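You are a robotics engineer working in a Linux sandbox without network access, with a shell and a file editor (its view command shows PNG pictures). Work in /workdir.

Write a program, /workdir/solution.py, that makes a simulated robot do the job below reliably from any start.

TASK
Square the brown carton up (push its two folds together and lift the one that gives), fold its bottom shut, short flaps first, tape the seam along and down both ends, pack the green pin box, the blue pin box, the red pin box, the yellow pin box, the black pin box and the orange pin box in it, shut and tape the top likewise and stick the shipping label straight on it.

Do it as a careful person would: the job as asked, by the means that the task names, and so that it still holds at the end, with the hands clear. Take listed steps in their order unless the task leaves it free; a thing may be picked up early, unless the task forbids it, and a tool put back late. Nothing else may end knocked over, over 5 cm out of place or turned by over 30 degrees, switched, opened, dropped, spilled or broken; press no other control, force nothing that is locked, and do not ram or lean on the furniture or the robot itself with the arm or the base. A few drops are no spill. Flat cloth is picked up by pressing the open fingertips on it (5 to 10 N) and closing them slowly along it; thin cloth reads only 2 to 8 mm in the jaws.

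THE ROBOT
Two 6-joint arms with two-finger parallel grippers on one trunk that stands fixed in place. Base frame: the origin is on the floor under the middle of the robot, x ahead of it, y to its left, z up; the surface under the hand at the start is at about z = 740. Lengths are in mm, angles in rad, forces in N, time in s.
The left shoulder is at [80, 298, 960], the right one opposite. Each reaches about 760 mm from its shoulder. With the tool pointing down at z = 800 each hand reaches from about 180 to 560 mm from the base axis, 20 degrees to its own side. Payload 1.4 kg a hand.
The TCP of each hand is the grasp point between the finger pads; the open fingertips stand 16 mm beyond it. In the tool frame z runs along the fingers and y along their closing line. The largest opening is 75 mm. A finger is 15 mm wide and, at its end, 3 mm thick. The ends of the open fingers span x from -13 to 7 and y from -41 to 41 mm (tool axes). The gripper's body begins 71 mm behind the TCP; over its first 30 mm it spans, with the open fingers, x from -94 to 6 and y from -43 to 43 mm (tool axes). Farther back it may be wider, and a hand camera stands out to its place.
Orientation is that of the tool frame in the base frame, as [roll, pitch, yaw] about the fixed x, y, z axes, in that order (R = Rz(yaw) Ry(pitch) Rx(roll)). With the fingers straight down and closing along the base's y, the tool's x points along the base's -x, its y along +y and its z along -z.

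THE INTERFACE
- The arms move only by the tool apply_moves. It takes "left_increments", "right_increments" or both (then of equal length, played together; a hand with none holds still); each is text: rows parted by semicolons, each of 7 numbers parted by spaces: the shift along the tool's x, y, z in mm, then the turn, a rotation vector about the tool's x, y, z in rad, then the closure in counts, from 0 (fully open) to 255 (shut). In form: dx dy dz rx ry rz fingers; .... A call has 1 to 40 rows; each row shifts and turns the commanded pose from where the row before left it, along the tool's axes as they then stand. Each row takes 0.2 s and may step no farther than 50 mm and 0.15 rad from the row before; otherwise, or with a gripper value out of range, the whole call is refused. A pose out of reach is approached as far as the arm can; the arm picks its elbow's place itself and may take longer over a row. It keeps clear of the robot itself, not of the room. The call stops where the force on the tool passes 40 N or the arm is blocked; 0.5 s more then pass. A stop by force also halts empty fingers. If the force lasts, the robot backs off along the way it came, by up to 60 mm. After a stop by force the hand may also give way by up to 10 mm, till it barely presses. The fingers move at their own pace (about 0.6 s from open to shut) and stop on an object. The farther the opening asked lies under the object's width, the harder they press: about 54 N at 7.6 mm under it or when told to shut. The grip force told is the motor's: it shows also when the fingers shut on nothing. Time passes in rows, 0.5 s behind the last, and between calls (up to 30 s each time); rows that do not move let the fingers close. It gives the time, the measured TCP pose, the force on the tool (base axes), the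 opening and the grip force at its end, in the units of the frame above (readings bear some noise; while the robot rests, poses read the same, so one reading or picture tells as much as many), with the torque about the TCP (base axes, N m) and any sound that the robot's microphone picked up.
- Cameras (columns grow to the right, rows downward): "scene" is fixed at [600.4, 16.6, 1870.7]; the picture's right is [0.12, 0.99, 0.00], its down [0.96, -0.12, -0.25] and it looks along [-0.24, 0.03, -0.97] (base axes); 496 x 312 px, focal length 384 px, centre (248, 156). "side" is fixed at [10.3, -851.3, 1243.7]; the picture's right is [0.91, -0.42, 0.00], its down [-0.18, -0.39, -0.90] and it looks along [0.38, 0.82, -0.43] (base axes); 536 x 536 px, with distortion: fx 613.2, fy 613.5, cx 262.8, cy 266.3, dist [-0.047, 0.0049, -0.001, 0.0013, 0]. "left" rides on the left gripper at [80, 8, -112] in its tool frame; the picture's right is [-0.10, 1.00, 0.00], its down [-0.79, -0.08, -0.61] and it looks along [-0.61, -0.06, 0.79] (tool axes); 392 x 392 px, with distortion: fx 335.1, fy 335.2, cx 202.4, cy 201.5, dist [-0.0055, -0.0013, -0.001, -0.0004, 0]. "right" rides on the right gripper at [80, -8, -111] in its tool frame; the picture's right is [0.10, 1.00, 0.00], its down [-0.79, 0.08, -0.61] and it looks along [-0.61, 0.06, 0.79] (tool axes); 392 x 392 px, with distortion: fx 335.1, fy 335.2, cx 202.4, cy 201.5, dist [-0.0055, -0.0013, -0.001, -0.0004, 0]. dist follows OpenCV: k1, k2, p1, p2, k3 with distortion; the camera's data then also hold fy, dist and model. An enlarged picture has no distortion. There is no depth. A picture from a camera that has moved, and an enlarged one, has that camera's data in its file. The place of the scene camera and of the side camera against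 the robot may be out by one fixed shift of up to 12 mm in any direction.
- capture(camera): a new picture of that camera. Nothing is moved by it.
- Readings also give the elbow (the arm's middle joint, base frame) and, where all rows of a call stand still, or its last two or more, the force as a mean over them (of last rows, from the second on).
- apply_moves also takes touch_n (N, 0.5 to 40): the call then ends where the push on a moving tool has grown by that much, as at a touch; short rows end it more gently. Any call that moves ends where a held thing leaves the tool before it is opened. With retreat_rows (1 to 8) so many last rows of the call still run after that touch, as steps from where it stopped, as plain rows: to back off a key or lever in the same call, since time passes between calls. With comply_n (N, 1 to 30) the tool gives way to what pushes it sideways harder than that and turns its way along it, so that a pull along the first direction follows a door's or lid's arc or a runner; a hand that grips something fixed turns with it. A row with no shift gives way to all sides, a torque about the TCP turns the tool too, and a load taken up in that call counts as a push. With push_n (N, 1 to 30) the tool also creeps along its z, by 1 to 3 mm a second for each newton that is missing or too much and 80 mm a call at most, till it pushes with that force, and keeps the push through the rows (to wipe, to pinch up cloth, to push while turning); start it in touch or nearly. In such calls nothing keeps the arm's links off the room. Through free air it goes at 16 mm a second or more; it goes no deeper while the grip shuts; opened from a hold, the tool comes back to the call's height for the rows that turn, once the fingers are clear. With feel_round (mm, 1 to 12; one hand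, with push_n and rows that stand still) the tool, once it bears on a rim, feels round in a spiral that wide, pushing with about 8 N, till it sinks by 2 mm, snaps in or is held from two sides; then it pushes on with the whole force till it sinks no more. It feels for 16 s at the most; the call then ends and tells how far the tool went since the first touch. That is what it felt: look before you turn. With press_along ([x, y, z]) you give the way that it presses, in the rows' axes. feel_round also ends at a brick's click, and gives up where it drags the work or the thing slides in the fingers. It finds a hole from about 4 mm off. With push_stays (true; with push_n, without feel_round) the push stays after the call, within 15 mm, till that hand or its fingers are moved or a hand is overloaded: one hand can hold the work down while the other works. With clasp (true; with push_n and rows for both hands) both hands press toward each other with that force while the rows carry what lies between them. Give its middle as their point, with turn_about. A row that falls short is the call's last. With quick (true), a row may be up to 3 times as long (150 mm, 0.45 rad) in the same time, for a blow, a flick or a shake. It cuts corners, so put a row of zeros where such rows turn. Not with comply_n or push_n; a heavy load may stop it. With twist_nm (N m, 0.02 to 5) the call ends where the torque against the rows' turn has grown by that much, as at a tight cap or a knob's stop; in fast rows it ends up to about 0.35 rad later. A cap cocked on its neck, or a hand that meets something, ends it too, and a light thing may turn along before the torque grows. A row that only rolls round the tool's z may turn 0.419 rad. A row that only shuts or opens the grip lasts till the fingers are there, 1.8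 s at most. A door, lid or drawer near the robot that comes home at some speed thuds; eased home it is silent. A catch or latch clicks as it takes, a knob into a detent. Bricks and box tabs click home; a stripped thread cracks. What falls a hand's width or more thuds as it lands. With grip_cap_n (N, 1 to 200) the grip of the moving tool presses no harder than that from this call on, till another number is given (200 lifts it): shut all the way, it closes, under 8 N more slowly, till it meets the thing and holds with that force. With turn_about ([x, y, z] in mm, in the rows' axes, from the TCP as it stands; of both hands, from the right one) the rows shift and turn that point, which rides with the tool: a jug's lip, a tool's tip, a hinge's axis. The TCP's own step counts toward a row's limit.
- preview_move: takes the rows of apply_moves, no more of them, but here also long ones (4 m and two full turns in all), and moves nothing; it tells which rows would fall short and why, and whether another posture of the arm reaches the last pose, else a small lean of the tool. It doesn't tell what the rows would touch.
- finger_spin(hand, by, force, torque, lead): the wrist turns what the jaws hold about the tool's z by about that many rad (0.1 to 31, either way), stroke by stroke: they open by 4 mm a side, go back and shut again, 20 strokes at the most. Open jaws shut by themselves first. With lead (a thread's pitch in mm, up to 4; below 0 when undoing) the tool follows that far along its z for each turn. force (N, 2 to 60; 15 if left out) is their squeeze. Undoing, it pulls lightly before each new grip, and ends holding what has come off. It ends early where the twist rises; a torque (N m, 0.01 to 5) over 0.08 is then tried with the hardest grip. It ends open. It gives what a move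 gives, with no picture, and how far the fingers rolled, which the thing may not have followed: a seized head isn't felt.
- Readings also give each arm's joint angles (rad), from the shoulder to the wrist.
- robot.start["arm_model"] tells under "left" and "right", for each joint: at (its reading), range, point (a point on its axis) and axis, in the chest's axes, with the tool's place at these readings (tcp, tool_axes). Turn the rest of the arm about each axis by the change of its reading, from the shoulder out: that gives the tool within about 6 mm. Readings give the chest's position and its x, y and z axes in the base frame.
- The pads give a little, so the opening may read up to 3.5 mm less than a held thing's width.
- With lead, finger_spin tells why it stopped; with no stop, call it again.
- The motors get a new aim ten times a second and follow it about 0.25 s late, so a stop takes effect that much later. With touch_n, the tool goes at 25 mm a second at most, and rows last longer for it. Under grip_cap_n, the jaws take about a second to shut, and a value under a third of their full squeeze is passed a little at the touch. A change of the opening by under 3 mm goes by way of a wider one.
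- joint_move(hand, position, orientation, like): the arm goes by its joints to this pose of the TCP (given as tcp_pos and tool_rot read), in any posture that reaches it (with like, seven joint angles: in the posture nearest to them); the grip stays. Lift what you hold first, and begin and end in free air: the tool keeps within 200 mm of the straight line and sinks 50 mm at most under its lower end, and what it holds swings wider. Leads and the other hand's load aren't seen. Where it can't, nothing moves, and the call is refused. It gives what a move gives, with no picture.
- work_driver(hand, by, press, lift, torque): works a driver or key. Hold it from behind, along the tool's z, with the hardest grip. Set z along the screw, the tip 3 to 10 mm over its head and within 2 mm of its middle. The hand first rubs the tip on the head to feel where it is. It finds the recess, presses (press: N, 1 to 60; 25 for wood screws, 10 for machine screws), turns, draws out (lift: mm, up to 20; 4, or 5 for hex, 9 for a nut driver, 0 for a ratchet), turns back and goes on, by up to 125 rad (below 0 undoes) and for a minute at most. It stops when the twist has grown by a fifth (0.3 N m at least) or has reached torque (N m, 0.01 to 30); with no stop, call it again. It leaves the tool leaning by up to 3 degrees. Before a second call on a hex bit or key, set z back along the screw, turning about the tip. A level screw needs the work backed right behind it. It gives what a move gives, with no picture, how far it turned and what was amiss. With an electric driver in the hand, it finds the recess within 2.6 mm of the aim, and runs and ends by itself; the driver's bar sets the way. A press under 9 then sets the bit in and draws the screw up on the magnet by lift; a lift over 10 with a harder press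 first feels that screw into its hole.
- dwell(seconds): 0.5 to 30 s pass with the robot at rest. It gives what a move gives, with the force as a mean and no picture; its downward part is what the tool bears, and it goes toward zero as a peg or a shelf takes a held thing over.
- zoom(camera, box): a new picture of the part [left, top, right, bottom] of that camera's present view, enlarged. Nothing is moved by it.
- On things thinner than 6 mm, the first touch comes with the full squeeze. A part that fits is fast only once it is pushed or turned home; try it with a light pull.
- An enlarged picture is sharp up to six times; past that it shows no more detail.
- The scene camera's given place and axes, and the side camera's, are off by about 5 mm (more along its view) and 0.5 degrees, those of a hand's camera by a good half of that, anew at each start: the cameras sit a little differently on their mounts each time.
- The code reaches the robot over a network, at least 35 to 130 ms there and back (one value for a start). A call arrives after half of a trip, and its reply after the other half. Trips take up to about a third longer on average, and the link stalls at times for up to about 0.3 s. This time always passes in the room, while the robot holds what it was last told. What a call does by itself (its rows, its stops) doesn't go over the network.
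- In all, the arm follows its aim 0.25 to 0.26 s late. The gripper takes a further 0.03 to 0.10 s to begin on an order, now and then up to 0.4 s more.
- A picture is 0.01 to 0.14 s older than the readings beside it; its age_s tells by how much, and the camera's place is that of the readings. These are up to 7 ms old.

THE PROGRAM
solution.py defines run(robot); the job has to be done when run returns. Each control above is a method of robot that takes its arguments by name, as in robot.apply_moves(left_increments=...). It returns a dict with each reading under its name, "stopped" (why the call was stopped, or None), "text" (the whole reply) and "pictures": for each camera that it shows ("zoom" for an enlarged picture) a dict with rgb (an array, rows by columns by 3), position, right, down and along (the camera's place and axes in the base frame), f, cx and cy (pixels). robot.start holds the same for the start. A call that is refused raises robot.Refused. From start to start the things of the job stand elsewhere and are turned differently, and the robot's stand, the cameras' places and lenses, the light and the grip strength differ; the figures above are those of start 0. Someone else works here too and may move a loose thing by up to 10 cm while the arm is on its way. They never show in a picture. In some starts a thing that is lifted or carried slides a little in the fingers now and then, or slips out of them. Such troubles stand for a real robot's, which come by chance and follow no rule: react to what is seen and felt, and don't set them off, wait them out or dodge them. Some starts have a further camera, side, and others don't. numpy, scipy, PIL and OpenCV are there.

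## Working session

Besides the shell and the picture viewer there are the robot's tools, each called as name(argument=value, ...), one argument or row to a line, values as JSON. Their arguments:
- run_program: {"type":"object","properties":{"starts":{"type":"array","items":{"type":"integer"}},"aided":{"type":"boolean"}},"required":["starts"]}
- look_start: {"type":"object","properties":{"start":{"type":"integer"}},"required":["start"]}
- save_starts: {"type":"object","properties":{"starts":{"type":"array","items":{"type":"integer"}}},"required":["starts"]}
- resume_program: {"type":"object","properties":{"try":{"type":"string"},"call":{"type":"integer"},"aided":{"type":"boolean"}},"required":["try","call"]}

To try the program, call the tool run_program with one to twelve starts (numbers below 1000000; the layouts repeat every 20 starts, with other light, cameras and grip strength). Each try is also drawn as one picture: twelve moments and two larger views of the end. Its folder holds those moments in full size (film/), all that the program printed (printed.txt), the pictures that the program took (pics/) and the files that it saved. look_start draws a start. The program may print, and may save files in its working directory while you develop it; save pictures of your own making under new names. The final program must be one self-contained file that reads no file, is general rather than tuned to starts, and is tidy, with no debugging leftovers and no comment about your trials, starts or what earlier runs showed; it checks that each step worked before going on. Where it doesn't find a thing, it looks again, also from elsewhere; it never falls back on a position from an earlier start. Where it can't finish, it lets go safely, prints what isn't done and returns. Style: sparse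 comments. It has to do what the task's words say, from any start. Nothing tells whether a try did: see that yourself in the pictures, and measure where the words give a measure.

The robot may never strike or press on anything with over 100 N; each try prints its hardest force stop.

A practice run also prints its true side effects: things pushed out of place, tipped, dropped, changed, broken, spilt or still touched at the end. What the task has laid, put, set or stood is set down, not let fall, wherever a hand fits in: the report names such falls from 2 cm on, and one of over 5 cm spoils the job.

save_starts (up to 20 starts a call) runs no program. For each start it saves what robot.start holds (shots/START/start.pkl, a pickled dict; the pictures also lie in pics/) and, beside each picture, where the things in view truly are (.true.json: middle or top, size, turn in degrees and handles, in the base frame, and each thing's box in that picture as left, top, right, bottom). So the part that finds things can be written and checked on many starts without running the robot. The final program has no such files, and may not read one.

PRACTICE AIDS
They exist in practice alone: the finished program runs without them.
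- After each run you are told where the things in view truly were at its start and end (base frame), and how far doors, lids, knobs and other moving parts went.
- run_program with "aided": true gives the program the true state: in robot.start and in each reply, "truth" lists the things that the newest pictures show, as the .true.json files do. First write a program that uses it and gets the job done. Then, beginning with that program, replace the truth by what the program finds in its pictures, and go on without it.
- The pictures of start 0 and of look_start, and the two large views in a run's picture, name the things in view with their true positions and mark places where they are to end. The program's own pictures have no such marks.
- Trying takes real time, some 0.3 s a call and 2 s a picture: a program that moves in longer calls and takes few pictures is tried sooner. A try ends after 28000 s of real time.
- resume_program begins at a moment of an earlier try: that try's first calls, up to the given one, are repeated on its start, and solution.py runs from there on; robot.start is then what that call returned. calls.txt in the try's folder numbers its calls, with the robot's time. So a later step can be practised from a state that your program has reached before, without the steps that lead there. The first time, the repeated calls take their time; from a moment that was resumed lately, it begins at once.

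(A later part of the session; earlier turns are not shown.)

```bash
cd /workdir && cat src/f_gun.py src/h_tape.py src/j_label.py
```

```text
GUN_WEIGHT, GUN_MIDDLE, HANDLE_WIDTH = 4.8, vec(-125, 45, 0), 21.5


def gun_grasp(tilt, way, back=0.0):
    """The tool in the gun's frame; way is +1 with the camera toward the nose, -1 toward the handle's end."""
    return pose(axes(ry(-rad(tilt)) @ -Z, way * X), [-188 + 2 * way - back, 33.3, -2])


PLAIN_GRASPS = [gun_grasp(tilt, -1) for tilt in (25, 16, 35)]
SLIDING_GRASPS = [gun_grasp(tilt, -1, 18 - 1.3 * tilt) for tilt in (0, -8, -16)]


def outline(frame, x0, x1, y0, y1, z=15.0):
    """Points along the sides of an oblong, as balls."""
    corners = [(x0, y0), (x1, y0), (x1, y1), (x0, y1), (x0, y0)]
    points = np.vstack([np.linspace(a, b, 12) for a, b in zip(corners, corners[1:])])
    return placed(frame, np.c_[points, np.tile([z, 0], (len(points), 1))])


class Layout(Sight):
    """Chooses where on the table each step is done."""

    def inside_table(self, points):
        x, y, _ = at(inv(self.leaflet), points).T
        return min(x.min() + 335, y.min() + 575, 510 - y.max())

    def from_boxes(self, balls):
        return outside(balls, [b for name in COLOURS for b in self.blocks.get(name, [])] + [MAST])

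    def squaring_spot(self, slack=0.0):
        """Where the flat carton should lie, with room for the hands at its folds."""
        here = self.carton

        def worth(F, _):
            fold = np.vstack([outline(F, -128, 128, 60, 112), outline(F, -20, 60, 112, 135)])
            right = at(F, -286 * Y)
            lacks = [self.from_boxes(outline(F, -128, 128, -272, 112)) - 25, self.from_boxes(fold) - 42,
                     outside(outline(F, -128, 128, -272, 112, 5), self.blocks["leaflet"]) - 8,
                     F[0, 3] - 305, right[0] - np.interp(right[1], [-450, -300], [345, 305]), (440 - F[0, 3]) / 2,
                     self.inside_table(at(F, [[-40, -110, 0], [-40, 110, 0]])), (F[0, 3] - F[1, 3] - 275) / 3]
            far, turn = gap_between(F, here)
            return np.minimum(lacks, 0).sum() - 0.05 * far - 10 * turn - slack * (F is not here)

        return best_of([here] + [level(here[0, 3] + x, here[1, 3] + y, TABLE, yaw_of(here) * k) for k in (1, 0.5, 0)
                                 for x in range(-40, 101, 10) for y in range(-90, 21, 10)], worth)[0]

    def plan_spots(self):
        """Where the carton is shut and taped (the gun must clear the mast), turned over, and packed."""
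        foot = self.leaflet[0, 3]
        x = np.clip(380, foot - 230, foot - 134)
        y, yaw = (np.interp(x, [337, 355, 380, 420], a) for a in ([-160, -145, -110, -80], [29, 33, 39, 47]))
        self.work_spot = level(x, y, TABLE, rad(yaw))
        self.taping_grasp = gun_grasp(np.interp(x, [337, 380], [8, 20]), 1)
        self.standing_spot = level(np.clip(335, foot - 243, foot - 150), -40, TABLE)
        x = np.clip(330, foot - 220, foot - 150)
        self.middle_spot = level(x, -40, TABLE)
        across = math.sqrt(438 ** 2 - (x - 60) ** 2)
        self.packing_spot = level(x, 300 - across, TABLE, math.atan2(x - 60, across))

    def parking_spot(self, flat):
        """A place for the gun, out of the way and turned so that the hand can take it either way round."""
        things = self.things(("table", "gun")) + flat_blocks(flat)
        fold = [block(flat, -40, 70, -300, -270, 0, 200)]
        carton = [block(self.work_spot, -83, 83, -113, 113, 0, 200)]

        def worth(G, floor):
            balls = placed(G, GUN_PLAN)
            values = [(outside(balls, things) - 4) / 25, outside(balls, fold) / 25, outside(balls, carton) / 130,
                      (self.inside_table(at(G, [GUN_MIDDLE])) - 10) / 60]
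            bonus = 0.1 * np.minimum(values, 1.5).sum()
            for grasps in ([self.taping_grasp], PLAIN_GRASPS):
                if min(1, *values) + bonus > floor:
                    values.append(1.3 * self.grasp_for([G], grasps, floor / 1.3 - bonus)[1])
            return min(1, *values) + bonus

        options = [level(*self.on_table(x, y), TABLE + 29, rad(yaw)) @ pose(None, -GUN_MIDDLE)
                   for x in range(-320, 70, 20) for y in range(-560, -230, 20) for yaw in range(-135, 136, 10)]
        return best_of([G for G in options if self.R.margin(G @ self.taping_grasp) > 0.05], worth)[0]

    def handy_spot(self, G, shifts):
        """The place, these shifts from G, where the hand has most room over the gun's handle."""
        things = self.things(("table", "gun"))

        def worth(place, floor):
            cost = gap_between(G, place)[0] / 200
            room = (outside(placed(place, GUN_PLAN), things) + 2) / 15
            return min(0.8, room, self.grasp_for([place], PLAIN_GRASPS, floor + cost)[1]) - cost

        self.R.fingers = counts(50)
        return best_of([G @ pose(None, [a, b, 0]) for a in shifts for b in (0, -12, 12)], worth)[0]

    def grasp_for(self, places, grasps, floor=-math.inf):
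        return best_of(grasps, lambda H, best: self.ease(self.R, [shifted(G @ H, h * Z) for G in places for h in (0, 80)],
                                                         ("arm", "gun", "table"), max(best, floor)))


class Gun(Layout):
    def look_for_gun(self):
        middle = at(self.gun, [-140, 45, 0])
        self.park(self.R)
        self.set_gun(self.seek("tape gun", find_gun, middle, (230, 230), [self.scene_view(middle, 280)]))

    def grip_gun(self, grasps, bound_for=()):
        R = self.R
        looked_twice = False
        for _ in range(4):
            H, ease = self.grasp_for([self.gun, *bound_for], grasps)
            T, middle = self.gun @ H, at(self.gun, [-140, 45, 0])
            R.fingers = counts(50)
            self.travel({R: shifted(T, 80 * Z)})
            self.move({R: shifted(T, 50 * Z)})
            self.settle(R)
            view, before = self.scene_view(middle, 280), self.gun
            self.note("above", ease, gun_stays(view, before), view)
            if gun_stays(view, before) or looked_twice:
                break
            self.look_for_gun()
            looked_twice = gap_between(before, self.gun)[0] < 8
        if self.gun_home is None:
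            self.gun_home = self.gun
        need(not self.move({R: T}, step=15, touch_n=18), "the hand met something over the tape gun")
        self.settle(R, tries=2)
        self.grip(R, 0, grip_cap_n=200)
        need(self.holds(R, HANDLE_WIDTH), "the tape gun's handle was missed")
        return H

    def slide_gun(self):
        """Shifts the gun away from the robot, whose own body is in the hand's way."""
        R = self.R
        H = self.grip_gun(SLIDING_GRASPS)
        G = self.handy_spot(self.gun, (25, 35, 45, 55))
        R.push(2 * G[:3, 0])
        self.move({R: G @ H}, step=8, rest=2)
        R.push()
        self.let_go_gun(G, H)

    def take_gun(self, grasps, bound_for=()):
        R = self.R
        self.look_for_gun()
        R.fingers = counts(50)
        if grasps is PLAIN_GRASPS and self.grasp_for([self.gun], grasps)[1] < min(
                0.4, self.grasp_for([self.gun], SLIDING_GRASPS)[1]):
            self.slide_gun()
            self.look_for_gun()
        H = self.grasp = self.grip_gun(grasps, bound_for)
        R.held, R.loads["weight"] = placed(inv(H), GUN_BALLS), (GUN_WEIGHT * Z, at(inv(H), GUN_MIDDLE))
        del self.blocks["gun"]
        self.move({R: shifted(self.gun @ H, 70 * Z)}, step=15)
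        need(self.holds(R, HANDLE_WIDTH), "the tape gun slipped from the fingers")

    def lay_gun(self, G):
        R, T = self.R, G @ self.grasp
        self.travel({R: shifted(T, 70 * Z)})
        self.move({R: shifted(T, 25 * Z)})
        self.settle(R)
        self.move({R: T}, step=8)
        R.loads, R.held = {}, None
        self.let_go_gun(G, self.grasp)

    def let_go_gun(self, G, H):
        self.move({self.R: G @ H}, rest=2)
        self.set_gun(G)
        self.grip(self.R, 50)
        self.move({self.R: shifted(G @ H, 80 * Z)})

    def put_gun_down(self):
        """Lays the gun on its spot if it is still in the hand."""
        R = self.R
        for _ in range(3):
            if "gun" not in self.blocks and self.holds(R, HANDLE_WIDTH):
                succeeds(self.lay_gun, self.gun_spot)
        if "gun" not in self.blocks:
            self.set_gun(level(*at(R.now @ inv(self.grasp), GUN_MIDDLE)[:2], TABLE + 29) @ pose(None, -GUN_MIDDLE))
            super().withdraw(R)

    def withdraw(self, *arms):
        R = self.R
        if R in arms and "gun" not in self.blocks:
            R.push()
            self.rise(R, 50)
            self.put_gun_down()
        super().withdraw(*arms)

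    def move_gun(self, G):
        def step(_):
            self.take_gun(PLAIN_GRASPS, [G])
            self.lay_gun(G)
            self.look_for_gun()
            far, turn = gap_between(self.gun @ pose(None, GUN_MIDDLE), G @ pose(None, GUN_MIDDLE))
            self.note("gun", far, deg(turn))
            need(far < 20 and turn < 0.2, "the tape gun does not lie where it should")

        self.persist(step, 4)

    def park_gun(self):
        self.plan_spots()
        self.gun_spot = self.parking_spot(self.squaring_spot(6))
        self.move_gun(self.gun_spot)


TAIL, END_LEAN = 52.0, 52.0
ON_WALL, ON_TOP, IN_AIR = vec(0.5, 0, 0.6), vec(0.5, 0.6, 0), vec(0.6, 0.6, 0.6)


class Taping(Carton):
    def gun_on(self, top, s, h, lean):
        """The tool with the gun's roller s along the seam and h over the top, the handle leaning forward."""
        lean = rad(lean)
        nose, back = -(Z * math.cos(lean) + Y * math.sin(lean)), Z * math.sin(lean) - Y * math.cos(lean)
        return self.carton @ pose(np.column_stack([nose, back, np.cross(nose, back)]), [0, s, top + h]) @ self.grasp

    def roll(self, s, h, lean, force=(0, 0), free=IN_AIR, **options):
        """Moves the roller, pressing along and up; what it lags by in the free directions is added to the next move."""
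        R, C, roller = self.R, self.carton, inv(self.grasp)[:3, 3]
        R.push(C[:3, :3] @ vec(0, *force), roller)
        self.move({R: shifted(self.gun_on(self.top, s, h, lean), C[:3, :3] @ self.lag)}, **{"step": 6, **options})
        place = R.where(C, roller) - self.top * Z
        self.lag = np.clip(self.lag + free * (vec(0, s, h) - place), -14, 14)
        self.note("roll", s, h, place, self.lag, self.heard.count("rip"))
        return place

    def pinning(self, poses):
        """Where the left fingertips can press on the far flap while the gun passes these poses."""
        L, R = self.L, self.R
        passing = np.vstack([R.balls(R.ik(T)) for T in poses])
        passing[np.arange(len(passing)) % (len(passing) // len(poses)) > 27, 3] -= 30

        def hand(option, up=0.0):
            v, inward, along, turn = option
            return self.carton @ tip([62, v, self.top + up], vec(-inward, -along, -1), rz(rad(turn)) @ Y)

        def worth(option, floor):
            value = min(1.0, min(L.margin(hand(option, up)) for up in (0, 30)) / 0.12)
            if value > floor:
                value = min(value, (between(L.balls(L.ik(hand(option))), passing) - 15) / 45)
            return min(value, self.ease(L, [hand(option, up) for up in (0, 34)], ("arm", "carton"), floor)) if value > floor else value

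        option, ease = best_of(itertools.product((20, -20, 55, -60, 90), (0.5, 0.8, 1.1, 1.5, 1.9), (0.4, 0.8, 0, 1.3, -0.3),
                                                 (0, 45, -45, -90, 90)), worth)
        self.note("clasp", option, ease)
        return hand(option), hand(option, 30)

    def pin(self):
        """The left hand makes way for the gun and holds the carton down by its far edge."""
        L = self.L
        L.push()
        self.move({L: shifted(L.aim, self.carton[:3, :3] @ vec(0, 15, 22))}, step=12)
        L.fingers = 255
        pin, over = self.pinning([self.gun_on(self.top, *e) for e in (
            (-55, 12, 14), (0, 12, 20), (50, 12, 32), (105, 12, END_LEAN), (128, 5, END_LEAN), (128, -TAIL, END_LEAN),
            (133, -TAIL, 36))])
        self.travel({L: over})
        self.move({L: pin}, step=10)
        L.push(-22 * Z)
        self.move({L: pin}, rest=2)

    def start_strip(self):
        """Feels for the top, then lays tape up the right end wall and onto the seam. Corners are passed unloaded."""
        R = self.R
        self.lag = np.zeros(3)
        R.push()
        self.travel({R: self.gun_on(self.top, -92, 45, 12)})
        self.move({R: self.gun_on(self.top, -92, 26, 12)})
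        self.settle(R)
        self.roll(-92, 12, 12, (0, -1.5), ON_TOP, step=4, rest=1)
        above = self.roll(-92, 12, 12, (0, -2), ON_TOP, rest=1)[2] - 11.5
        need(abs(above) < 12, "the roller did not meet the flaps")
        self.grasp = shifted(self.grasp, -above * X)
        for s, h in ((-100, 28), (-145, 20), (-145, -TAIL)):
            self.roll(s, h, 12, step=14, free=IN_AIR * (h < 0))
        self.heard = ""
        self.roll(-127, -TAIL, 12, free=ON_WALL)
        self.lag[1] = 0
        wall = self.roll(-125, -TAIL, 12, (6.5, 0), ON_WALL, rest=3)[1]
        self.carton = shifted(self.carton, (wall + 123.5) * self.carton[:3, 1])
        self.roll(-125, -38, 12, (6.5, 1.5), ON_WALL, step=4)
        self.heard = self.heard.replace("snap", "")
        for h in (-25, -13):
            self.roll(-125, h, 12, (6.5, 1.5), ON_WALL, step=4)
        self.note("wall")
        for s, h, force, free in ((-125, -13, (3, 0.7), ON_WALL), (-125, -13, (0.3, 0), ON_WALL), (-124, 6, (0, 0), ON_WALL),
                                  (-114, 15, (0, 0), IN_AIR), (-104, 15, (0, 0), IN_AIR)):
            self.roll(s, h, 12, force, free)
        self.lag[2] = 0
        self.roll(-104, 12, 12, (0, -2), ON_TOP)
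        self.roll(-104, 12, 12, (0, -6.5), ON_TOP, rest=2)
        for s in (-80, -55):
            self.roll(s, 12, 12, (1, -6.5), ON_TOP)
        need("snap" not in self.heard and self.heard.count("rip") > 2, "the tape did not take")

    def end_strip(self):
        """Runs on along the seam and down the left end wall, and tips the blade onto the tape."""
        for s, lean in ((-15, 18), (25, 26), (55, 38), (80, 50), (93, END_LEAN), (103, END_LEAN)):
            self.roll(s, 12, lean, (0.9, -6.5), ON_TOP, step=7)
        self.note("laid")
        for s, h, force, free in ((103, 12, (0.4, -3), ON_TOP), (103, 12, (0, -0.3), ON_TOP), (120, 12, (0, 0), ON_TOP),
                                  (130, 2, (0, 0), IN_AIR), (130, -10, (0, 0), IN_AIR)):
            self.roll(s, h, END_LEAN, force, free)
        self.lag[1] = 0
        self.roll(127, -10, END_LEAN, (-2, 0), ON_WALL)
        self.roll(127, -10, END_LEAN, (-6.5, 0), ON_WALL, rest=2)
        for h in (-26, -42):
            self.roll(127, h, END_LEAN, (-6.5, -1.3), ON_WALL, step=4)
        whole = "snap" not in self.heard and self.heard.count("rip") > 10
        self.heard = ""
        self.roll(127, -TAIL - 2, END_LEAN, (-6.5, -1.3), ON_WALL, step=4)
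        self.note("down")
        for lean in (42, 36, 30):
            if "snap" not in self.heard or lean == 42:
                self.roll(127, -TAIL, lean, (-4, 0), ON_WALL, turn=0.05, rest=2)
        whole &= "snap" in self.heard
        self.roll(138, -TAIL, 36)
        self.roll(150, -10, 22, step=14)
        self.roll(150, 60, 5, step=20)
        self.R.push()
        self.note("ended", whole)
        need(whole, "the tape did not come off in one piece")

    def tape(self, top):
        """The left hand is holding both long flaps down."""
        L, self.top = self.L, top
        self.take_gun([self.taping_grasp])
        self.start_strip()
        self.note("started")
        self.pin()
        self.end_strip()
        L.push()
        self.move({L: shifted(L.aim, 30 * Z)})
        self.park(L)

    def seal(self, hinge, v, shape, shut):
        """Shuts the flaps and tapes them; after a mishap it goes on from the flaps that are bent by then."""
        self.bent = 0

        def step(_):
            if not self.bent:
                self.draw_to(self.work_spot, shape)
                shut()
                self.check_shut(hinge)
            else:
                self.locate(ajar_edges(hinge))
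                if max(np.divide(gap_between(self.carton, self.work_spot), (22, rad(9)))) > 1:
                    self.slide_to(self.work_spot, hinge - 30)
                    self.locate(ajar_edges(hinge))
                if self.bent == 1:
                    self.shut_longs(hinge, v, False)
                    self.check_shut(hinge)
                else:
                    self.press_longs(hinge)
            self.tape(hinge + 3)

        self.persist(step, 7)
        self.put_gun_down()

    def seal_bottom(self):
        self.seal(HINGE_INVERTED, 40, CREASED, self.shut_bottom)

    def seal_top(self):
        self.seal(HINGE_UPRIGHT, 85, UPRIGHT_OPEN, self.shut_top)


LABEL_ACROSS, LAYING_PITCH = -34.0, 28
LABEL_BALLS = np.array([[x, 0, z, 22] for x in (-20, 20) for z in (45, 90)], float)


def label_hand(frame, y, z, pitch, swing):
    """The fingers one above the other, pitched down along the label's length and swung within its plane."""
    R = rx(-rad(pitch)) @ rz(rad(swing))
    return frame @ tip([0.7 * swing, y, z], R @ Y, -R @ X)


def peeling(label, pitch, swing):
    at_end = label_hand(label, -43, -4, pitch, swing)
    return [at_end @ pose(None, -back * Z) for back in (40, 22, 0)] + [
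        label_hand(label, y, z, pitch, swing) for y, z in ((-38, 6), (-46, 20), (-52, 55), (-45, 115))]


class Labelling(Packing):
    def look_for_label(self):
        middle = self.label[:3, 3]
        self.park(self.R)
        self.set_label(self.seek("label", find_label, middle, (160, 160), [self.scene_view(middle, 220)]))

    def label_pinch(self):
        """The pitch and swing with which the right hand best gets at the label, and how easily."""
        def worth(option, floor):
            cost = (option[0] - 45) / 50 + abs(option[1]) / 60
            return min(0.7, self.ease(self.R, peeling(self.label, *option), ("arm", "label", "feeder"), floor + cost)) - cost

        self.R.fingers = counts(30)
        return best_of(itertools.product((45, 52, 60), (0, 8, -8, 15, -15, 22)), worth)

    def take_label(self):
        """Pinches the end that juts out of the feeder and peels the label off."""
        R = self.R
        self.look_for_label()
        (pitch, swing), ease = self.label_pinch()
        self.note("clasp", pitch, swing, ease)
        poses = peeling(self.label, pitch, swing)
        self.travel({R: poses[0]})
        self.move({R: poses[1]})
        self.settle(R)
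        self.move({R: poses[2]}, step=8)
        self.settle(R, tolerance=1.2)
        self.note("at end", R.where(self.label), R.force)
        self.move({R: poses[3]}, step=4)
        self.grip(R, 0)
        self.note("pinched", R.where(self.label), R.force, R.gap)
        self.move({R: poses[4:]}, step=7)
        R.held = LABEL_BALLS
        return swing

    def on_label(self, top, v, z):
        return top @ tip([0, v, z], vec(0, -0.6, -1), Y)

    def dab(self, top, *places):
        """Presses the label on with the left fingertips; wiping would drag it."""
        L = self.L
        L.fingers = counts(40)
        if L.where(top)[2] > 20:
            self.travel({L: self.on_label(top, places[0], 50)})
            self.settle(L)
        for v in places:
            L.push()
            self.move({L: [self.on_label(top, y, z) for y, z in ((L.where(top)[1], 16), (v, 16), (v, 4))]}, step=12)
            L.push(-7 * Z)
            self.move({L: self.on_label(top, v, 2)}, rest=2)

    def lay_label(self, top, swing):
        """Lays the free end on first; the left fingers hold it down while the right ones let go."""
        R = self.R

        def right(*places):
            return [label_hand(top, y, z, LAYING_PITCH, swing) for y, z in places]

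        self.travel({R: right((-20, 110))[0]})
        feeder = self.label[:3, 3]
        need(find_label(self.scene_view(feeder, 220), feeder, (100, 100)) is None, "the label stayed on its feeder")
        self.move({R: right((-18, 80))})
        self.settle(R)
        self.move({R: right((-18, 58), (-28, 36), (-36, 18), (-40, 9))}, step=5, rest=2)
        R.held = None
        self.note("lying", R.where(top), R.force)
        self.dab(top, 42, 24, 8)
        self.note("pressed", self.L.where(top))
        self.grip(R, 10)
        self.move({R: right((-62, 10), (-90, 12), (-130, 60))}, step=6)
        self.move({R: right((-165, 115))})

    def label_on(self, top):
        score, label = fit_edges([self.scene_view(top[:3, 3], 160)], LABEL_EDGES, top, 30, spread_of(12, 1), 0.8)
        self.note("label", score, inv(top) @ label)
        return label if score > 0.42 else None

    def ready_label(self):
        self.persist(lambda _: (self.locate(UPRIGHT_SHUT), self.slide_to(self.middle_spot, 65)))
        self.look_for_label()
        parked, ease = self.gun, self.label_pinch()[1]
        self.set_gun(self.gun_home)
        in_the_way = self.label_pinch()[1] > ease + 0.15
        self.set_gun(parked)
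        if in_the_way:
            self.return_gun()

    def stick_label(self):
        def place():
            self.locate(UPRIGHT_SHUT)
            return self.carton @ pose(None, [LABEL_ACROSS, 0, HINGE_UPRIGHT + 3])

        def step(attempt):
            top = place()
            lying = self.label_on(top) if attempt else None
            if lying is None:
                self.lay_label(top, self.take_label())
                self.dab(top, -6, -20, -34, -48)
            else:
                self.dab(lying, *(np.linspace(42, -46, 6) + 2 * attempt))
            self.L.push()
            self.move({self.L: shifted(self.L.aim, 45 * Z)})
            self.note("wiped")

        self.persist(step, 4)
        del self.blocks["label"]
        top = place()
        lying = self.label_on(top)
        need(lying is not None and gap_between(top, lying)[1] < rad(6), "the label does not lie straight on the carton")

    def return_gun(self):
        if self.gun_home is not None and max(np.divide(gap_between(self.gun, self.gun_home), (42, 0.2))) > 1:
            self.move_gun(self.handy_spot(self.gun_home, (0, 10, 20, 30)))
```

```bash
cd /workdir && sed -n 1,340p src/g_carton.py
```

```text
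# Heights over the table: the long flaps' hinge when the carton stands on its open flaps, and when upright.
HINGE_INVERTED, HINGE_UPRIGHT = 177.0, 99.0


def rim_edges(z):
    return oblong(-82, 82, -112, 112, z)


def tube_edges(angle):
    """The opened carton on its long wall, the short walls at this angle."""
    v, z = -160 * math.cos(rad(angle)), 160 * math.sin(rad(angle)) + 8
    return (oblong(-128, 128, v - 111, v + 111, z) + [(u, u, v - 110, v + 110, z) for u in (-48, 48)]
            + [(-128, 128, 112, 112, 5)] * (angle < 70))


def ajar_edges(hinge):
    """The long flaps lean in by any angle."""
    return rim_edges(hinge) + [(u, u, -110, 110, hinge + 80 * math.cos(a), name) for a in rad(np.arange(0, 60, 3))
                               for name, u in (("far", 82 - 80 * math.sin(a)), ("near", 80 * math.sin(a) - 82))]


SQUARED = tube_edges(80)
INVERTED_OPEN, INVERTED_SHUT = rim_edges(256), rim_edges(HINGE_INVERTED + 3)
CREASED = ([(u, u, -110, 110, 256) for u in (-82, 82)] + [(-80, 80, v, v, 176) for v in (-112, 112)]
           + [(-78, 78, s * v, s * v, z, name) for s, name in ((1, "left"), (-1, "right"))
              for v, z in ((41, 216), (34, 196), (31, 180), (32, 165), (35, 151))])
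ON_ITS_SIDE = oblong(-118, 61, -112, 112, 165) + [(-38, -38, -110, 110, 165)]
UPRIGHT_OPEN, UPRIGHT_SHUT = rim_edges(179), rim_edges(HINGE_UPRIGHT + 3)
# Until its short flaps are folded in, the standing tube may be out of square by this much.
SKEWS = rad(np.arange(-9, 28, 3))


class Carton(Gun):
    """self.carton lies on the table under the carton's middle, y along its length."""

    def set_carton(self, C, edges):
        e = np.array([edge[:5] for edge in edges])
        self.carton = C
        self.blocks["carton"] = [block(C, e[:, 0].min(), e[:, 1].max(), e[:, 2].min(), e[:, 3].max(), 0, e[:, 4].max())]

    def locate(self, *shapes, busy=None, least=0.27):
        """Finds the carton from the edges of its top, first near where it should be; returns the shape that fits best."""
        self.set_carton(self.carton, shapes[0])
        self.park(*(arm for arm in (self.L, self.R) if arm is not busy))
        middle, fits = at(self.carton, 150 * Z), []
        for reach, turn, eye in ((36, 9, None), (120, 36, None), (120, 36, self.R), (120, 36, self.L))[:2 if busy else 4]:
            view = self.view_from(eye, middle, 330) if eye else self.scene_view(middle, 220 + reach)
            if eye:
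                self.park(eye)
            for shape in shapes:
                loose = shape is INVERTED_OPEN
                score, C, skew = fit_carton(view, shape, self.carton, reach, turn, SKEWS if loose else [0])
                fits.append((score - 0.06 * loose, C, skew, shape))
            score, C, skew, shape = max(fits, key=lambda fit: fit[0])
            self.note("locate", shapes.index(shape), [f[0] for f in fits], deg(skew), C, view, shape)
            if score > least + 0.06 * (reach < 100 and not busy):
                self.set_carton(C, shape)
                self.skew = skew
                return shape
        raise Failed("the carton was not found as it should stand")

    def look_for_flat(self, reach):
        self.park(self.L, self.R)
        score, self.carton = find_flat([self.scene_view(at(self.carton, [0, -80, 0]), 270 + reach / 2)], self.carton, reach)
        self.note("flat", score, self.carton)
        self.blocks["carton"] = flat_blocks(self.carton)

    def slide_flat(self):
        """Draws the flat carton, with two fingertips pressed on it, to where both folds are free."""
        for slack in (6, 12, 20):
            self.look_for_flat(110)
            here, there = self.carton, self.squaring_spot(slack)
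            if there is here:
                return

            def pressing(option, F, z=9.0):
                return F @ tip([option[1], -80, z], option[2] * X - Z, -X)

            option, _ = best_of(itertools.product((self.R, self.L), (0, 35), (0.2, 0.5, 0.8)), lambda o, floor: self.ease(
                o[0], [pressing(o, F, z) for F in (here, there) for z in (35, 70)], ("arm",), floor))
            arm = option[0]
            arm.fingers = 0
            self.travel({arm: pressing(option, here, 70)})
            self.move({arm: pressing(option, here, 25)})
            self.settle(arm)
            arm.push(-6 * Z)
            self.move({arm: pressing(option, here)}, step=6, rest=1)
            arm.push(3 * unit(there[:3, 3] - here[:3, 3] + 1e-3 * X) - 6 * Z)
            self.move({arm: pressing(option, there)}, step=6, turn=0.03, rest=2)
            arm.push()
            self.move({arm: [pressing(option, there, z) for z in (9, 70)]}, step=20)
            self.carton = there
        self.look_for_flat(60)

    def square(self):
        angles = (80, 62, 54, 46, 38, 30, 22)
        tubes = [tube_edges(a) for a in angles]
        self.angle = 0

        def step(attempt):
            if self.angle:
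                self.angle = angles[tubes.index(self.locate(*tubes, least=0.18))]
                self.to_left_fold()
            else:
                self.slide_flat()
                self.open_flat(*((38, 27), (44, 29), (33, 29), (38, 31))[attempt % 4])
            self.break_in()
            self.locate(SQUARED, least=0.22)

        self.persist(step, 7)

    def to_left_fold(self):
        L = self.L
        L.fingers = 255
        self.travel({L: self.at_left_fold(135, 70)})
        self.move({L: self.at_left_fold(126, 18)})
        self.settle(L)
        self.move({L: [self.at_left_fold(v, self.low) for v in (124, 114)]}, step=5)

    def at_left_fold(self, v, z, tilt=38):
        return self.carton @ tip([20, v, z], vec(0.1, -math.tan(rad(tilt)), -1), -X)

    def open_flat(self, tilt, force):
        """Pushes the folds together and lifts the right one; the left hand stays at its fold."""
        L, R, F = self.L, self.R, self.carton
        v = F[:3, 1]

        def left(y, z):
            return self.at_left_fold(y, z, tilt)

        def right(y, z):
            return F @ tip([15, y, z], vec(0.3, -0.05, -1), -X)

        def arc(angle):
            a = rad(angle)
            return right(-110 - 162 * math.cos(a) - 3 * math.sin(a), max(160 * math.sin(a) - 8, 0))

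        def squeeze(f, angle=0.0):
            a = rad(0.42 * angle)
            L.push(-v * f * math.cos(a))
            R.push(f * (v * math.cos(a) - Z * math.sin(a)), vec(0, 0, 10))

        L.fingers = R.fingers = 255
        self.travel({L: left(126, 70), R: right(-286, 70)})
        self.move({L: left(126, 18), R: right(-286, 18)})
        self.settle(L, R)
        self.move({L: left(126, -3), R: right(-286, -3)}, step=5, rest=2)
        self.low, lift = L.where(F)[2] - 3, R.where(F)[2] + 3
        self.move({L: [left(y, self.low + up) for y, up in ((126, 9), (116, 5.5), (104, 4.5))],
                   R: [right(y, lift + up) for y, up in ((-286, 2), (-276, 0), (-264, 0))]}, step=5, rest=1)
        ends = L.where(F)[1], R.where(F)[1]
        self.note("met", L.where(F), R.where(F), L.force, R.force)
        need(abs(ends[0] - ends[1] - 381) < 8, "the fingers are not at the carton's folds")
        F = self.carton = shifted(F, (np.mean(ends) + 81) * v)
        for f in (6, 12, 17):
            squeeze(f)
            self.move({L: left(112, self.low), R: right(-272, lift)}, step=3, rest=1)
            span = np.linalg.norm(L.where(F) - R.where(F))
            need(span > 368, "a finger slipped over the carton's fold")
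        self.note("squeezed", self.low, lift, L.where(F), R.where(F), L.force, R.force)
        squeeze(force)
        self.move({L: L.aim, R: [right(-271, lift + 16), right(-270, lift + 30), right(-263, lift + 55)]}, step=3.5)
        self.note("lifted", span - np.linalg.norm(L.where(F) - R.where(F)), L.where(F), R.where(F), L.force, R.force)
        if not self.gave_way(span):
            L.push()
            R.push()
            self.move({L: left(114, self.low), R: right(-274, lift + 8)}, step=8)
            self.move({L: left(128, 8), R: right(-288, lift + 8)})
            raise Failed("the flat carton did not open")
        self.angle = 28
        for angle, f in ((27, 15), (33, 10), (45, 5), (60, 4), (75, 4), (95, 4)):
            squeeze(f, angle)
            self.move({L: L.aim, R: arc(angle)}, step=9)
        self.note("upright", L.where(F), R.where(F))
        shift = L.where(F)[1] - 110
        L.push()
        R.push()
        self.move({L: left(113 + shift, self.low), R: [arc(a) for a in range(90, 19, -10)]}, step=15)
        self.move({R: shifted(R.aim, 25 * (Z - v))})
        self.set_carton(shifted(F, (shift - 2) * v), tube_edges(30))

    def gave_way(self, span):
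        return span - np.linalg.norm(self.L.where(self.carton) - self.R.where(self.carton)) > 4.5

    def break_in(self):
        """Takes the raised fold between the right fingers and bends the creases well past square."""
        L, R, F = self.L, self.R, self.carton
        v, corner, inner = F[:3, 1], vec(0, -22, 2), vec(0, 22, 14)

        def arc(angle, tilt, up=0.0, out=0.0):
            a = rad(angle)
            place = [15, -111 - 160 * math.cos(a) - 3 * math.sin(a) - out, 160 * math.sin(a) + 6 + up]
            return F @ pose(axes(vec(0.2, math.tan(rad(tilt)), -1), -X), place) @ pose(None, -corner)

        R.fingers = counts(44)
        self.travel({R: arc(self.angle, 30, 45, 25)})
        self.settle(R, tolerance=3, tries=1)
        self.move({R: arc(self.angle, 30, -12, 16)}, step=15)
        for angle, up in zip(np.linspace(self.angle, 80, 5), (-12, -7, -3, 0, 0)):
            a, f = rad(0.42 * angle), np.interp(angle, [30, 80], [6, 2])
            L.push(-v * f * math.cos(a))
            R.push(f * (v * math.cos(a) - Z * math.sin(a)), corner)
            self.move({L: self.at_left_fold(112, self.low), R: arc(angle, 30, up)}, step=8)
        L.push()
        R.push(v - 8 * Z, inner)
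        self.move({L: self.at_left_fold(114, self.low), R: arc(86, 22)}, step=4, rest=2)
        self.note("top", L.where(F), R.where(F, corner), R.force)
        self.move({L: [self.at_left_fold(130, 20), self.at_left_fold(175, 90), self.at_left_fold(300, 190, 20)]}, step=25)
        for angle, down in ((100, 8), (115, 6), (130, 3), (140, 1)):
            R.push(v * (angle < 120) - down * Z, inner)
            self.move({R: [arc(angle - less, 22) for less in (10, 5, 0)]}, step=11, rest=2 * (angle == 140))
            self.note("past", angle, R.where(F, corner) - at(inv(F) @ R.aim, corner), R.force)
        bottomed = R.where(F, corner)[2] - at(inv(F) @ R.aim, corner)[2] > 4
        R.push()
        self.move({R: [arc(a, 26, 4) for a in range(140, 69, -10)]}, step=15, rest=1)
        self.move({R: shifted(R.aim, 50 * Z - 40 * v)})
        self.carton = shifted(F, 12 * v)
        need(bottomed, "the carton's fold slipped from the fingers")

    def carry(self, path, rigid):
        """Clasps the end walls between the fingertips, at the first frame of a path, and follows the path.

        Unless rigid, the hands may roll on their tips on the way."""
        arms, shares = (self.L, self.R), np.linspace(0, 1, len(path))

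        def hand(arm, option, M, out=0.0, up=0.0):
            lean, pitch, roll = rad(option)
            R = ry(-pitch) @ axes(arm.side * Y * math.cos(lean) - Z * math.sin(lean), -X) @ rz(roll)
            return shifted(M @ tip([0, -arm.side * (113 + out), 0], R[:, 2], R[:, 0]), up * Z)

        def choose(arm, ends, frames, near):
            def worth(option, floor):
                poses = [hand(arm, option, M, *away) for M in ends for away in ((22,), (36, 30))]
                cost = abs(np.subtract(option, near)) @ [0.005, 0.003 * (not rigid), 0.005]
                return self.ease(arm, poses + [hand(arm, option, M) for M in frames], ("arm", "carton"), floor + cost) - cost

            leans, rolls = ((35, 27, 45, 55, 20), (0,)) if rigid else ((68, 60, 50), (0, -25, 25))
            option, ease = best_of(itertools.product(leans, range(-20, 91, 5), rolls), worth)
            self.note("clasp", option, ease)
            return np.array(option)

        self.L.fingers = self.R.fingers = 255
        if rigid:
            first = last = {arm: choose(arm, [path[0], path[-1]], path, (35, 70, 0)) for arm in arms}
        else:
            first = {arm: choose(arm, path[:1], path[:1], (60, 35, 0)) for arm in arms}
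            last = {arm: choose(arm, path[-1:], path[-1:], first[arm]) for arm in arms}

        def hands(k, *away):
            return {arm: hand(arm, first[arm] + shares[k] * (last[arm] - first[arm]), path[k], *away) for arm in arms}

        def press(k, f):
            for arm in arms:
                arm.push(path[k][:3, 1] * arm.side * f + 0.6 * Z * (rigid and f > 0))

        self.travel(hands(0, 36, 30))
        self.move(hands(0, 22))
        self.settle(*arms)
        press(0, 6)
        self.move(hands(0), step=5, rest=2)
        self.note("clasped", *(arm.where(path[0]) for arm in arms))
        if not self.clasping(path[0]):
            press(0, 0)
            self.move(hands(0, 22), step=7)
            raise Failed("the hands did not meet the carton's ends")
        for k in range(1, len(path)):
            press(k, 6)
            self.move(hands(k), step=14, turn=0.09, rest=2 * (k == len(path) - 1))
            self.note("way", k, *(arm.where(path[k]) for arm in arms), *(path[k][:3, :3].T @ arm.force for arm in arms),
                      *(deg(path[k][:3, :3].T @ rotvec(arm.now[:3, :3] @ arm.aim[:3, :3].T)) for arm in arms))
        self.note("carried", *(arm.where(path[-1]) for arm in arms))
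        press(-1, 0)
        self.move(hands(-1, 22), step=7)
        self.move(hands(-1, 36, 30))
        for arm in arms:
            arm.push()

    def clasping(self, M):
        left, right = self.L.where(M)[1], self.R.where(M)[1]
        return abs(left - right - 227) < 13 and abs(left + right) < 24

    def slide_to(self, goal, height):
        self.carry([blend(self.carton, goal, s) @ pose(None, [-15, 0, height]) for s in np.linspace(0, 1, 5)], False)
        self.carton = goal

    def turn_over(self, held_at, clear, rests_at):
        """A quarter turn about the length; the end that faced the robot comes on top. Heights are of the clasp."""
        start, spot = self.carton @ pose(None, held_at), self.middle_spot
        up = level(min(spot[0, 3], 340), spot[1, 3], TABLE + clear)
        end = shifted(spot, rests_at * Z) @ pose(ry(math.pi / 2))
        path = [start, shifted(start, 30 * Z), up] + [up @ pose(ry(rad(a))) for a in (30, 60, 90)]
        self.carry(path + [shifted(end, 18 * Z), end], True)
        self.carton = spot

    def draw_to(self, goal, shape):
        """Slides the open carton over the table by one of its long flaps."""
        def step(attempt):
            self.locate(shape)
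            for k in range(3):
                far, turn = gap_between(self.carton, goal)
                if far < 7 + 3 * k and turn < rad(3 + k):
                    return
                self.draw(goal, shape[0][4])
                self.locate(shape)

        self.persist(step)

    def draw(self, goal, rim):
        L = self.L
        path = [blend(self.carton, goal, s) for s in np.linspace(0, 1, 5)]

        def pinching(option, C, up=0.0):
            u, v, lean = option
            return C @ tip([u, v, rim - 22 + up], rx(-rad(lean)) @ -Z, Y)

        def worth(option, floor):
            poses = [pinching(option, C, up) for C, up in [(path[0], 42), (path[-1], 60)] + [(C, 0) for C in path]]
            cost = option[1] / 400 + 0.4 * (option[0] < 0) + 0.1 * (option[2] > 40)
            return self.ease(L, poses, ("arm", "carton"), floor + cost) - cost

        option, ease = best_of(itertools.product((81.5, -81.5), (0, 40, 80), (35, 20, 50)), worth)
        self.note("clasp", option, ease)
        L.fingers = counts(40)
        self.travel({L: pinching(option, path[0], 42)})
        self.settle(L)
        self.move({L: pinching(option, path[0])}, step=15)
        self.grip(L, 0)
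        self.note("drawing", L.gap)
        need(self.holds(L, 3, 2), "the fingers missed the flap")
        self.move({L: [pinching(option, C) for C in path]}, step=14, turn=0.07, rest=2)
        self.settle(L, tries=2)
        self.grip(L, 40)
        self.move({L: pinching(option, goal, 60)})
        self.carton = goal

    def tip_up(self):
        """Pinches the near flap of the top wall and tips the open tube onto its far end."""
        C, spot = self.carton, self.standing_spot
```

```bash
cd /workdir && sed -n 341,660p src/g_carton.py
```

```text
        def tilted(angle, up=22.0):
            a, F = rad(angle), blend(C, shifted(spot, 8 * Y), angle / 90)
            F[0, 3] = np.interp(angle, [0, 12, 45, 90], [C[0, 3], max(C[0, 3], 335), max(spot[0, 3], 340), spot[0, 3]])
            return F @ pose(ry(a), (128 * math.sin(a) + 82 * math.cos(a) + up) * Z) @ pose(None, -82 * Z)

        def pinching(option, F, bend):
            arm, v, yaw, _ = option
            way = rz(arm.side * rad(yaw))
            return F @ pose(ry(rad(bend)), [-48, v - 28, 162]) @ tip([-50, 0, 0], way[:, 0], -arm.side * way[:, 1])

        def way_in(option):
            T = pinching(option, C, option[3])
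            return [shifted(T @ pose(None, -back * Z), up * Z) for back, up in ((50, 15), (34, -7), (0, -7), (0, 0))]

        def way_up(option):
            return [pinching(option, tilted(*t), 6) for t in (
                (option[3] - 4, 12), (35,), (50,), (65,), (80,), (90,), (90, 2))]

        def worth(option, floor):
            arm, cost, poses = option[0], option[3] / 60 + abs(option[1]) / 600, way_in(option)
            ease = min(0.8, outside(placed(poses[2], HULL[HULL[:, 2] < -50]), self.blocks["carton"]) / 10)
            if ease > floor + cost:
                ease = min(ease, self.ease(arm, poses + way_up(option), ("arm", "carton"), floor + cost))
            return ease - cost

        self.L.fingers = self.R.fingers = 0
        option, ease = best_of(itertools.product(
            (self.R, self.L), (0, 30, -30, 60, -60), (30, 45, 20), (20, 25, 30, 35)), worth)
        arm, poses = option[0], way_in(option)
        self.note("clasp", arm.name, option[1:], ease)
        self.travel({arm: poses[0]})
        self.settle(arm)
        self.move({arm: poses[1:]}, step=12)
        self.grip(arm, 0)
        self.note("drawing", arm.gap)
        need(self.holds(arm, 3, 2), "the fingers missed the flap")
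        arm.push(Z)
        for k, T in enumerate(way_up(option)):
            self.move({arm: T}, step=14, turn=0.07)
            self.note("way", k, arm.gap, at(inv(T), arm.now[:3, 3]), arm.force)
        arm.push()
        self.move({arm: pinching(option, tilted(90, 0), 0)}, rest=2)
        self.note("carried", arm.gap)
        need(self.holds(arm, 3, 2), "the flap slipped from the fingers")
        self.grip(arm, 40)
        self.move({arm: shifted(arm.aim @ pose(None, -40 * Z), 30 * Z)})
        self.set_carton(spot, INVERTED_OPEN)

    def true_up(self):
        """Pinches both long flaps of the standing tube and slides its walls square."""
        arms, shares = (self.L, self.R), np.linspace(0, 1, 5)
        path = [(blend(self.carton, self.standing_spot, s), (1 - 1.05 * s) * self.skew) for s in shares]

        def pinching(arm, option, k, up=0.0):
            (u, (v, lean), pitch), (C, skew) = option, path[k]
            way = ry(-rad(pitch)) @ rx(arm.side * rad(lean))
            return C @ tip(at(skewed(skew), [u, -arm.side * v, 234 + up]), way @ -Z, way @ Y * -arm.side)

        def choose(arm, u):
            def worth(option, floor):
                cost = abs(option[1][1] - 35) / 200 + option[2] / 40
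                poses = [pinching(arm, option, *place) for place in ((0, 40), (0,), (-1,), (-1, 45))]
                return self.ease(arm, poses, ("arm", "carton"), floor + cost) - cost

            return best_of(itertools.product([u], ((70, 35), (85, 20), (55, 50), (35, 60)), (0, 7, 14)), worth)

        def hands(k, up=0.0):
            return {arm: pinching(arm, chosen[arm][0], k, up) for arm in arms}

        chosen, ease = best_of([{arm: choose(arm, arm.side * u) for arm in arms} for u in (81.5, -81.5)],
                               lambda pair, _: min(worth for _, worth in pair.values()))
        self.note("clasp", list(chosen.values()), ease)
        self.L.fingers = self.R.fingers = counts(44)
        self.travel(hands(0, 40))
        self.settle(*arms)
        self.move(hands(0), step=15)
        self.grip(arms, 0)
        self.note("drawing", self.L.gap, self.R.gap)
        need(all(self.holds(arm, 3, 2) for arm in arms), "the fingers missed a long flap")
        self.move({arm: [hands(k)[arm] for k in range(len(path))] for arm in arms}, step=8, turn=0.05, rest=2)
        self.settle(*arms, tries=2)
        self.grip(arms, 44)
        self.move(hands(-1, 45))
        self.set_carton(self.standing_spot, INVERTED_OPEN)

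    def stand_inverted(self):
        def step(attempt):
            if not attempt or self.locate(SQUARED, INVERTED_OPEN) is SQUARED:
                self.tip_up()
                self.locate(INVERTED_OPEN)

        self.persist(step)

    def stand_upright(self):
        """From where it stands on its open flaps, by two quarter turns."""
        def to_middle(_):
            self.locate(INVERTED_SHUT)
            self.slide_to(self.middle_spot, 150)

        def first_turn(attempt):
            if self.locate(INVERTED_SHUT, *[ON_ITS_SIDE][:attempt]) is INVERTED_SHUT:
                self.turn_over(118 * Z, 170, 81)
                self.locate(ON_ITS_SIDE)

        def second_turn(attempt):
            if not attempt or self.locate(ON_ITS_SIDE, UPRIGHT_OPEN) is ON_ITS_SIDE:
                self.turn_over(vec(-12, 0, 83), 145, 71)
                self.locate(UPRIGHT_OPEN)

        for step in (to_middle, first_turn, second_turn):
            self.persist(step)

    def fold_bottom_shorts(self):
        def step(attempt):
            if attempt:
                self.locate(INVERTED_OPEN, CREASED)
            for _ in range(3):
                if abs(self.skew) > rad(3.5) or gap_between(self.carton, self.standing_spot)[0] > 40:
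                    self.true_up()
                    self.locate(INVERTED_OPEN)
            self.crease_shorts()
            need(self.locate(CREASED, INVERTED_OPEN) is CREASED, "the short flaps do not stay down")

        self.persist(step)

    def crease_shorts(self):
        """Folds both short flaps right in and pinches their creases, so that they stay down."""
        arms = self.L, self.R
        M = shifted(self.carton, (HINGE_INVERTED - 4) * Z)

        def hand(arm, pitch, y, z, opening=75):
            """y and z: the inner fingertip."""
            return M @ tip([0.9 * pitch - 40, -arm.side * (y + opening / 2), z], ry(-rad(pitch)) @ -Z, -X)

        pitches = {arm: best_of((8, 14, 20), lambda p, _: self.ease(
            arm, [hand(arm, p, y, z) for y, z in ((145, 62), (46, 35), (46, -25))], ("arm", "carton")))[0] for arm in arms}

        def hands(*places):
            return {arm: [hand(arm, pitches[arm], *p) for p in places] for arm in arms}

        self.L.fingers = self.R.fingers = 0
        self.travel({arm: p[0] for arm, p in hands((145, 62)).items()})
        self.settle(*arms)
        self.move(hands((122, 62)), step=12)
        for a, b in ((0, 40), (40, 80)):
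            for arm in arms:
                arm.push(M[:3, :3] @ rx(-arm.side * rad(b - 20)) @ (3 * arm.side * Y))
            self.move(hands(*[(110 + 7 * math.cos(t) - 62 * math.sin(t), 62 * math.cos(t) + 3 * math.sin(t))
                              for t in rad(np.linspace(a, b, 4))]), step=8)
            self.note("shorts", b)
        for arm in arms:
            arm.push(-3 * Z)
        self.move(hands((46, 3), (48, -25), (58, -26)), step=10, rest=2)
        self.grip(arms, 8)
        self.hold(*arms)
        self.note("creased", self.L.gap, self.R.gap)
        self.grip(arms, 75)
        for arm in arms:
            arm.push()
        self.move(hands((48, -25), (46, 30), (145, 45)))

    def on_far_flap(self, hinge, angle, lean, opening, radius, out, v, along=None):
        """The left hand, its outer finger on the far long flap; lean is the hand's own angle about the hinge."""
        flap, hand = ry(-rad(angle)), ry(-rad(lean))
        place = vec(80, v, hinge) + flap @ vec(3 + out, 0, radius) - opening / 2 * hand[:, 0]
        return self.carton @ tip(place, -hand[:, 2] - (along or np.interp(v, [40, 85], [0.7, 0.45])) * Y, Y)

    def near_flap_hand(self, hinge, v):
        """Gives poses of the right hand on the near long flap, leaning so that it clears that flap and the robot."""
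        R = self.R

        def hand(option, angle, radius, out=0.0, back=100):
            lean, along, roll = option
            place = vec(-80, v - back, hinge) + ry(rad(angle)) @ vec(-6 - out, 0, radius)
            way = vec(math.tan(rad(lean - angle / 9)), along, -1)
            return self.carton @ tip(place, way, -X) @ pose(rz(rad(roll)))

        def worth(option, floor):
            cost = abs(np.subtract(option, (55, 0.7, 0))) @ [0.004, 0.2, 0.002]
            poses = [hand(option, *p) for p in (
                (0, -8, 20, 45), (0, -15, 0, 45), (0, 20, 10, 70), (0, 66, 10, 95), (45, 63), (90, 60))]
            ease = self.ease(R, poses, ("arm", "carton"), floor + cost)
            if ease > floor + cost:
                flap = [block(self.carton, -83, -80, -110, 110, hinge, hinge + 80)]
                balls = R.balls(R.ik(poses[1]))
                ease = min(ease, 0.5 + outside(balls[15:22], flap) / 10, between(balls, self.L.balls()) / 30)
            return ease - cost

        option, ease = best_of(itertools.product((55, 47, 40, 33), (0.7, 0.35, 1.1, 1.6), (0, -45, 45, -90, 90)), worth)
        self.note("clasp", option, ease)
        return lambda *place: hand(option, *place)

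    def fold_far_flap(self, hinge, v, along):
        """Bends the far long flap in a pinch, which pushes the carton nowhere."""
        L = self.L
        L.fingers = counts(40)
        self.travel({L: self.on_far_flap(hinge, 0, 0, 3, 105, 0, v, along)})
        self.settle(L)
        self.move({L: self.on_far_flap(hinge, 0, 0, 3, 60, 0, v, along)}, step=15)
        self.grip(L, 0)
        self.note("pinch", L.gap)
        need(self.holds(L, 3, 2), "the fingers missed the far flap")
        L.push(-5 * Z)
        self.move({L: [self.on_far_flap(hinge, a, a, 3, 60, 0, v, along) for a in (10, 20, 30, 40, 58)]}, turn=0.09, rest=2)
        self.bent = 1
        self.note("far55")

    def shut_bottom(self):
        self.fold_far_flap(HINGE_INVERTED, 40, 0.7)
        self.shut_longs(HINGE_INVERTED, 40, True)

    def shut_top(self):
        """The right fingers hold both short flaps down until the far long flap lies over them."""
        L, R, C = self.L, self.R, self.carton

        def on_short(arm, angle, radius, out=0.0, y=None):
            place = vec(-32 * arm.side, -110 * arm.side, HINGE_UPRIGHT - 4) + rx(-arm.side * rad(angle)) @ vec(
                0, -arm.side * (6 + out), radius)
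            if arm is L:
                return C @ tip(place, vec(0, -1.2, -1), Y)
            return C @ tip([place[0], place[1] if y is None else y, place[2] - 3 * (angle >= 90)], vec(0.42, 0, -1), -X)

        def arcs(*angles, out=0.0):
            return {L: [on_short(L, a * 1.1, 58 - a / 12, out) for a in angles], R: [on_short(R, a, 68, out) for a in angles]}

        L.fingers = R.fingers = 255
        self.travel({arm: p[0] for arm, p in arcs(0, out=28).items()})
        self.settle(L, R)
        self.move(arcs(0, out=4), step=12)
        for a, b in ((0, 45), (45, 90)):
            for arm in (L, R):
                arm.push(C[:3, :3] @ rx(-arm.side * rad(b - 20)) @ (3 * arm.side * Y))
            self.move(arcs(*np.linspace(a, b, 4)), step=8)
        self.note("shorts", L.where(C), R.where(C))
        for opening in (25, 50, 75):
            R.fingers = counts(opening)
            R.push(-3 * Z)
            self.move({R: on_short(R, 90, 68, 0, -42 + 0.56 * opening)}, step=7)
        self.settle(R, tolerance=3, tries=1)
        self.note("across", L.where(C), R.where(C))
        R.push(-6 * Z)
        L.push()
        self.move({L: [on_short(L, 90, 50, 12), shifted(on_short(L, 90, 30, 60), 30 * C[:3, 1])], R: R.aim})
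        self.note("held", R.where(C))
        self.fold_far_flap(HINGE_UPRIGHT, 85, 1.1)
        R.push()
        self.move({R: [shifted(R.aim, C[:3, :3] @ vec(*d)) for d in ((-10, 0, 22), (-22, -50, 70), (-40, -90, 100))]})
        self.shut_longs(HINGE_UPRIGHT, 85, True)

    def shut_longs(self, hinge, v, pinched):
        """The far flap is bent already; the left hand ends holding both long flaps down."""
        L, R, C = self.L, self.R, self.carton[:3, :3]

        def far(angle, lean, opening, radius=60, out=0.0):
            return self.on_far_flap(hinge, angle, lean, opening, radius, out, v,
                                    np.interp(lean, [10, 58], [0.45, 1.1]) if v > 60 else 0.7)

        if not pinched:
            L.fingers = 255
            self.travel({L: far(15, 10, 0, 66, 20)})
        near, R.fingers = self.near_flap_hand(hinge, v), 255
        self.travel({R: near(0, -8, 20, 45)})
        self.move({R: near(0, -15, -1, 45)}, step=8, rest=2)
        L.push(C @ vec(-2.5, 0, -7) * (1 if pinched else 0.5))
        R.push(C @ vec(2.5, 0, 0))
        if pinched:
            L.fingers = counts(36)
            self.move({L: [far(60, 52, 18), far(63, 40, 36), far(70, 25, 36)], R: R.aim}, turn=0.12, step=10, rest=1)
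            L.fingers = counts(58)
        else:
            self.move({L: [far(a, 10, 0, 64, 3) for a in (15, 35, 55, 70)], R: R.aim}, step=10, rest=1)
        opening = 58 if pinched else 0
        L.push(-9 * Z)
        R.push()
        self.move({L: [far(80, 10, opening), far(90, -5, opening)], R: R.aim}, turn=0.12, step=10, rest=1)
        self.note("far80", L.where(self.carton))
        need(self.lies_at(L, hinge + 8, 13), "the far flap did not go down")
        L.fingers = 255
        L.push(-15 * Z)
        self.move({L: [far(90, -10, opening / 2, 56, 3), far(90, -15, 0, 54, 3)], R: R.aim}, turn=0.12, step=10, rest=3)
        self.note("far90", L.where(self.carton))
        need(self.lies_at(L, hinge + 4), "the far flap does not lie flat")
        self.move({R: [near(0, 20, 10, 70), near(0, 66, 10, 95)]})
        for a, b, f in ((0, 30, 4), (30, 60, 5), (60, 90, 9)):
            force = ry(rad(b)) @ X * f
            R.push(C @ force)
            L.push(C @ vec(-0.7 * force[0], 0, -20 if b < 90 else -16))
            self.move({R: [near(t, 66 - t / 15) for t in np.linspace(a, b, 4)], L: L.aim}, step=8, rest=2)
        self.note("near90", L.where(self.carton), R.where(self.carton))
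        need(self.lies_at(R, hinge + 2, 10), "the near flap does not lie flat")
        self.bent = 2
        L.fingers = counts(50)
        self.move({L: [far(90, lean, opening, 54, 3) for lean, opening in ((-14, 25), (-8, 50), (0, 50))]}, step=8, rest=2)
        R.push()
        self.move({R: shifted(R.aim, C @ vec(-70, -15, 35))})

    def press_longs(self, hinge):
        """Presses long flaps down that have been shut before."""
        L = self.L
        L.fingers = 0
        self.travel({L: self.on_far_flap(hinge, 90, 0, 75, 42.5, 75, 50)})
        self.settle(L)
        for f in (0, 6, 12, 17):
            L.push(-f * Z)
            self.move({L: self.on_far_flap(hinge, 90, 0, 75, 42.5, 0, 50)}, step=8, rest=1)
        self.note("pressed down", L.where(self.carton))
        need(self.lies_at(L, hinge + 4), "the long flaps do not lie flat")

    def check_shut(self, hinge):
        self.note("shut", self.L.where(self.carton))
        need(self.lies_at(self.L, hinge + 4), "the long flaps do not lie flat")
        self.locate(rim_edges(hinge + 3) + [(0, 0, -110, 110, hinge + 3)], busy=self.L, least=0.2)

    def lies_at(self, arm, height, tolerance=8.0):
        return abs(arm.where(self.carton)[2] - height) < tolerance
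```

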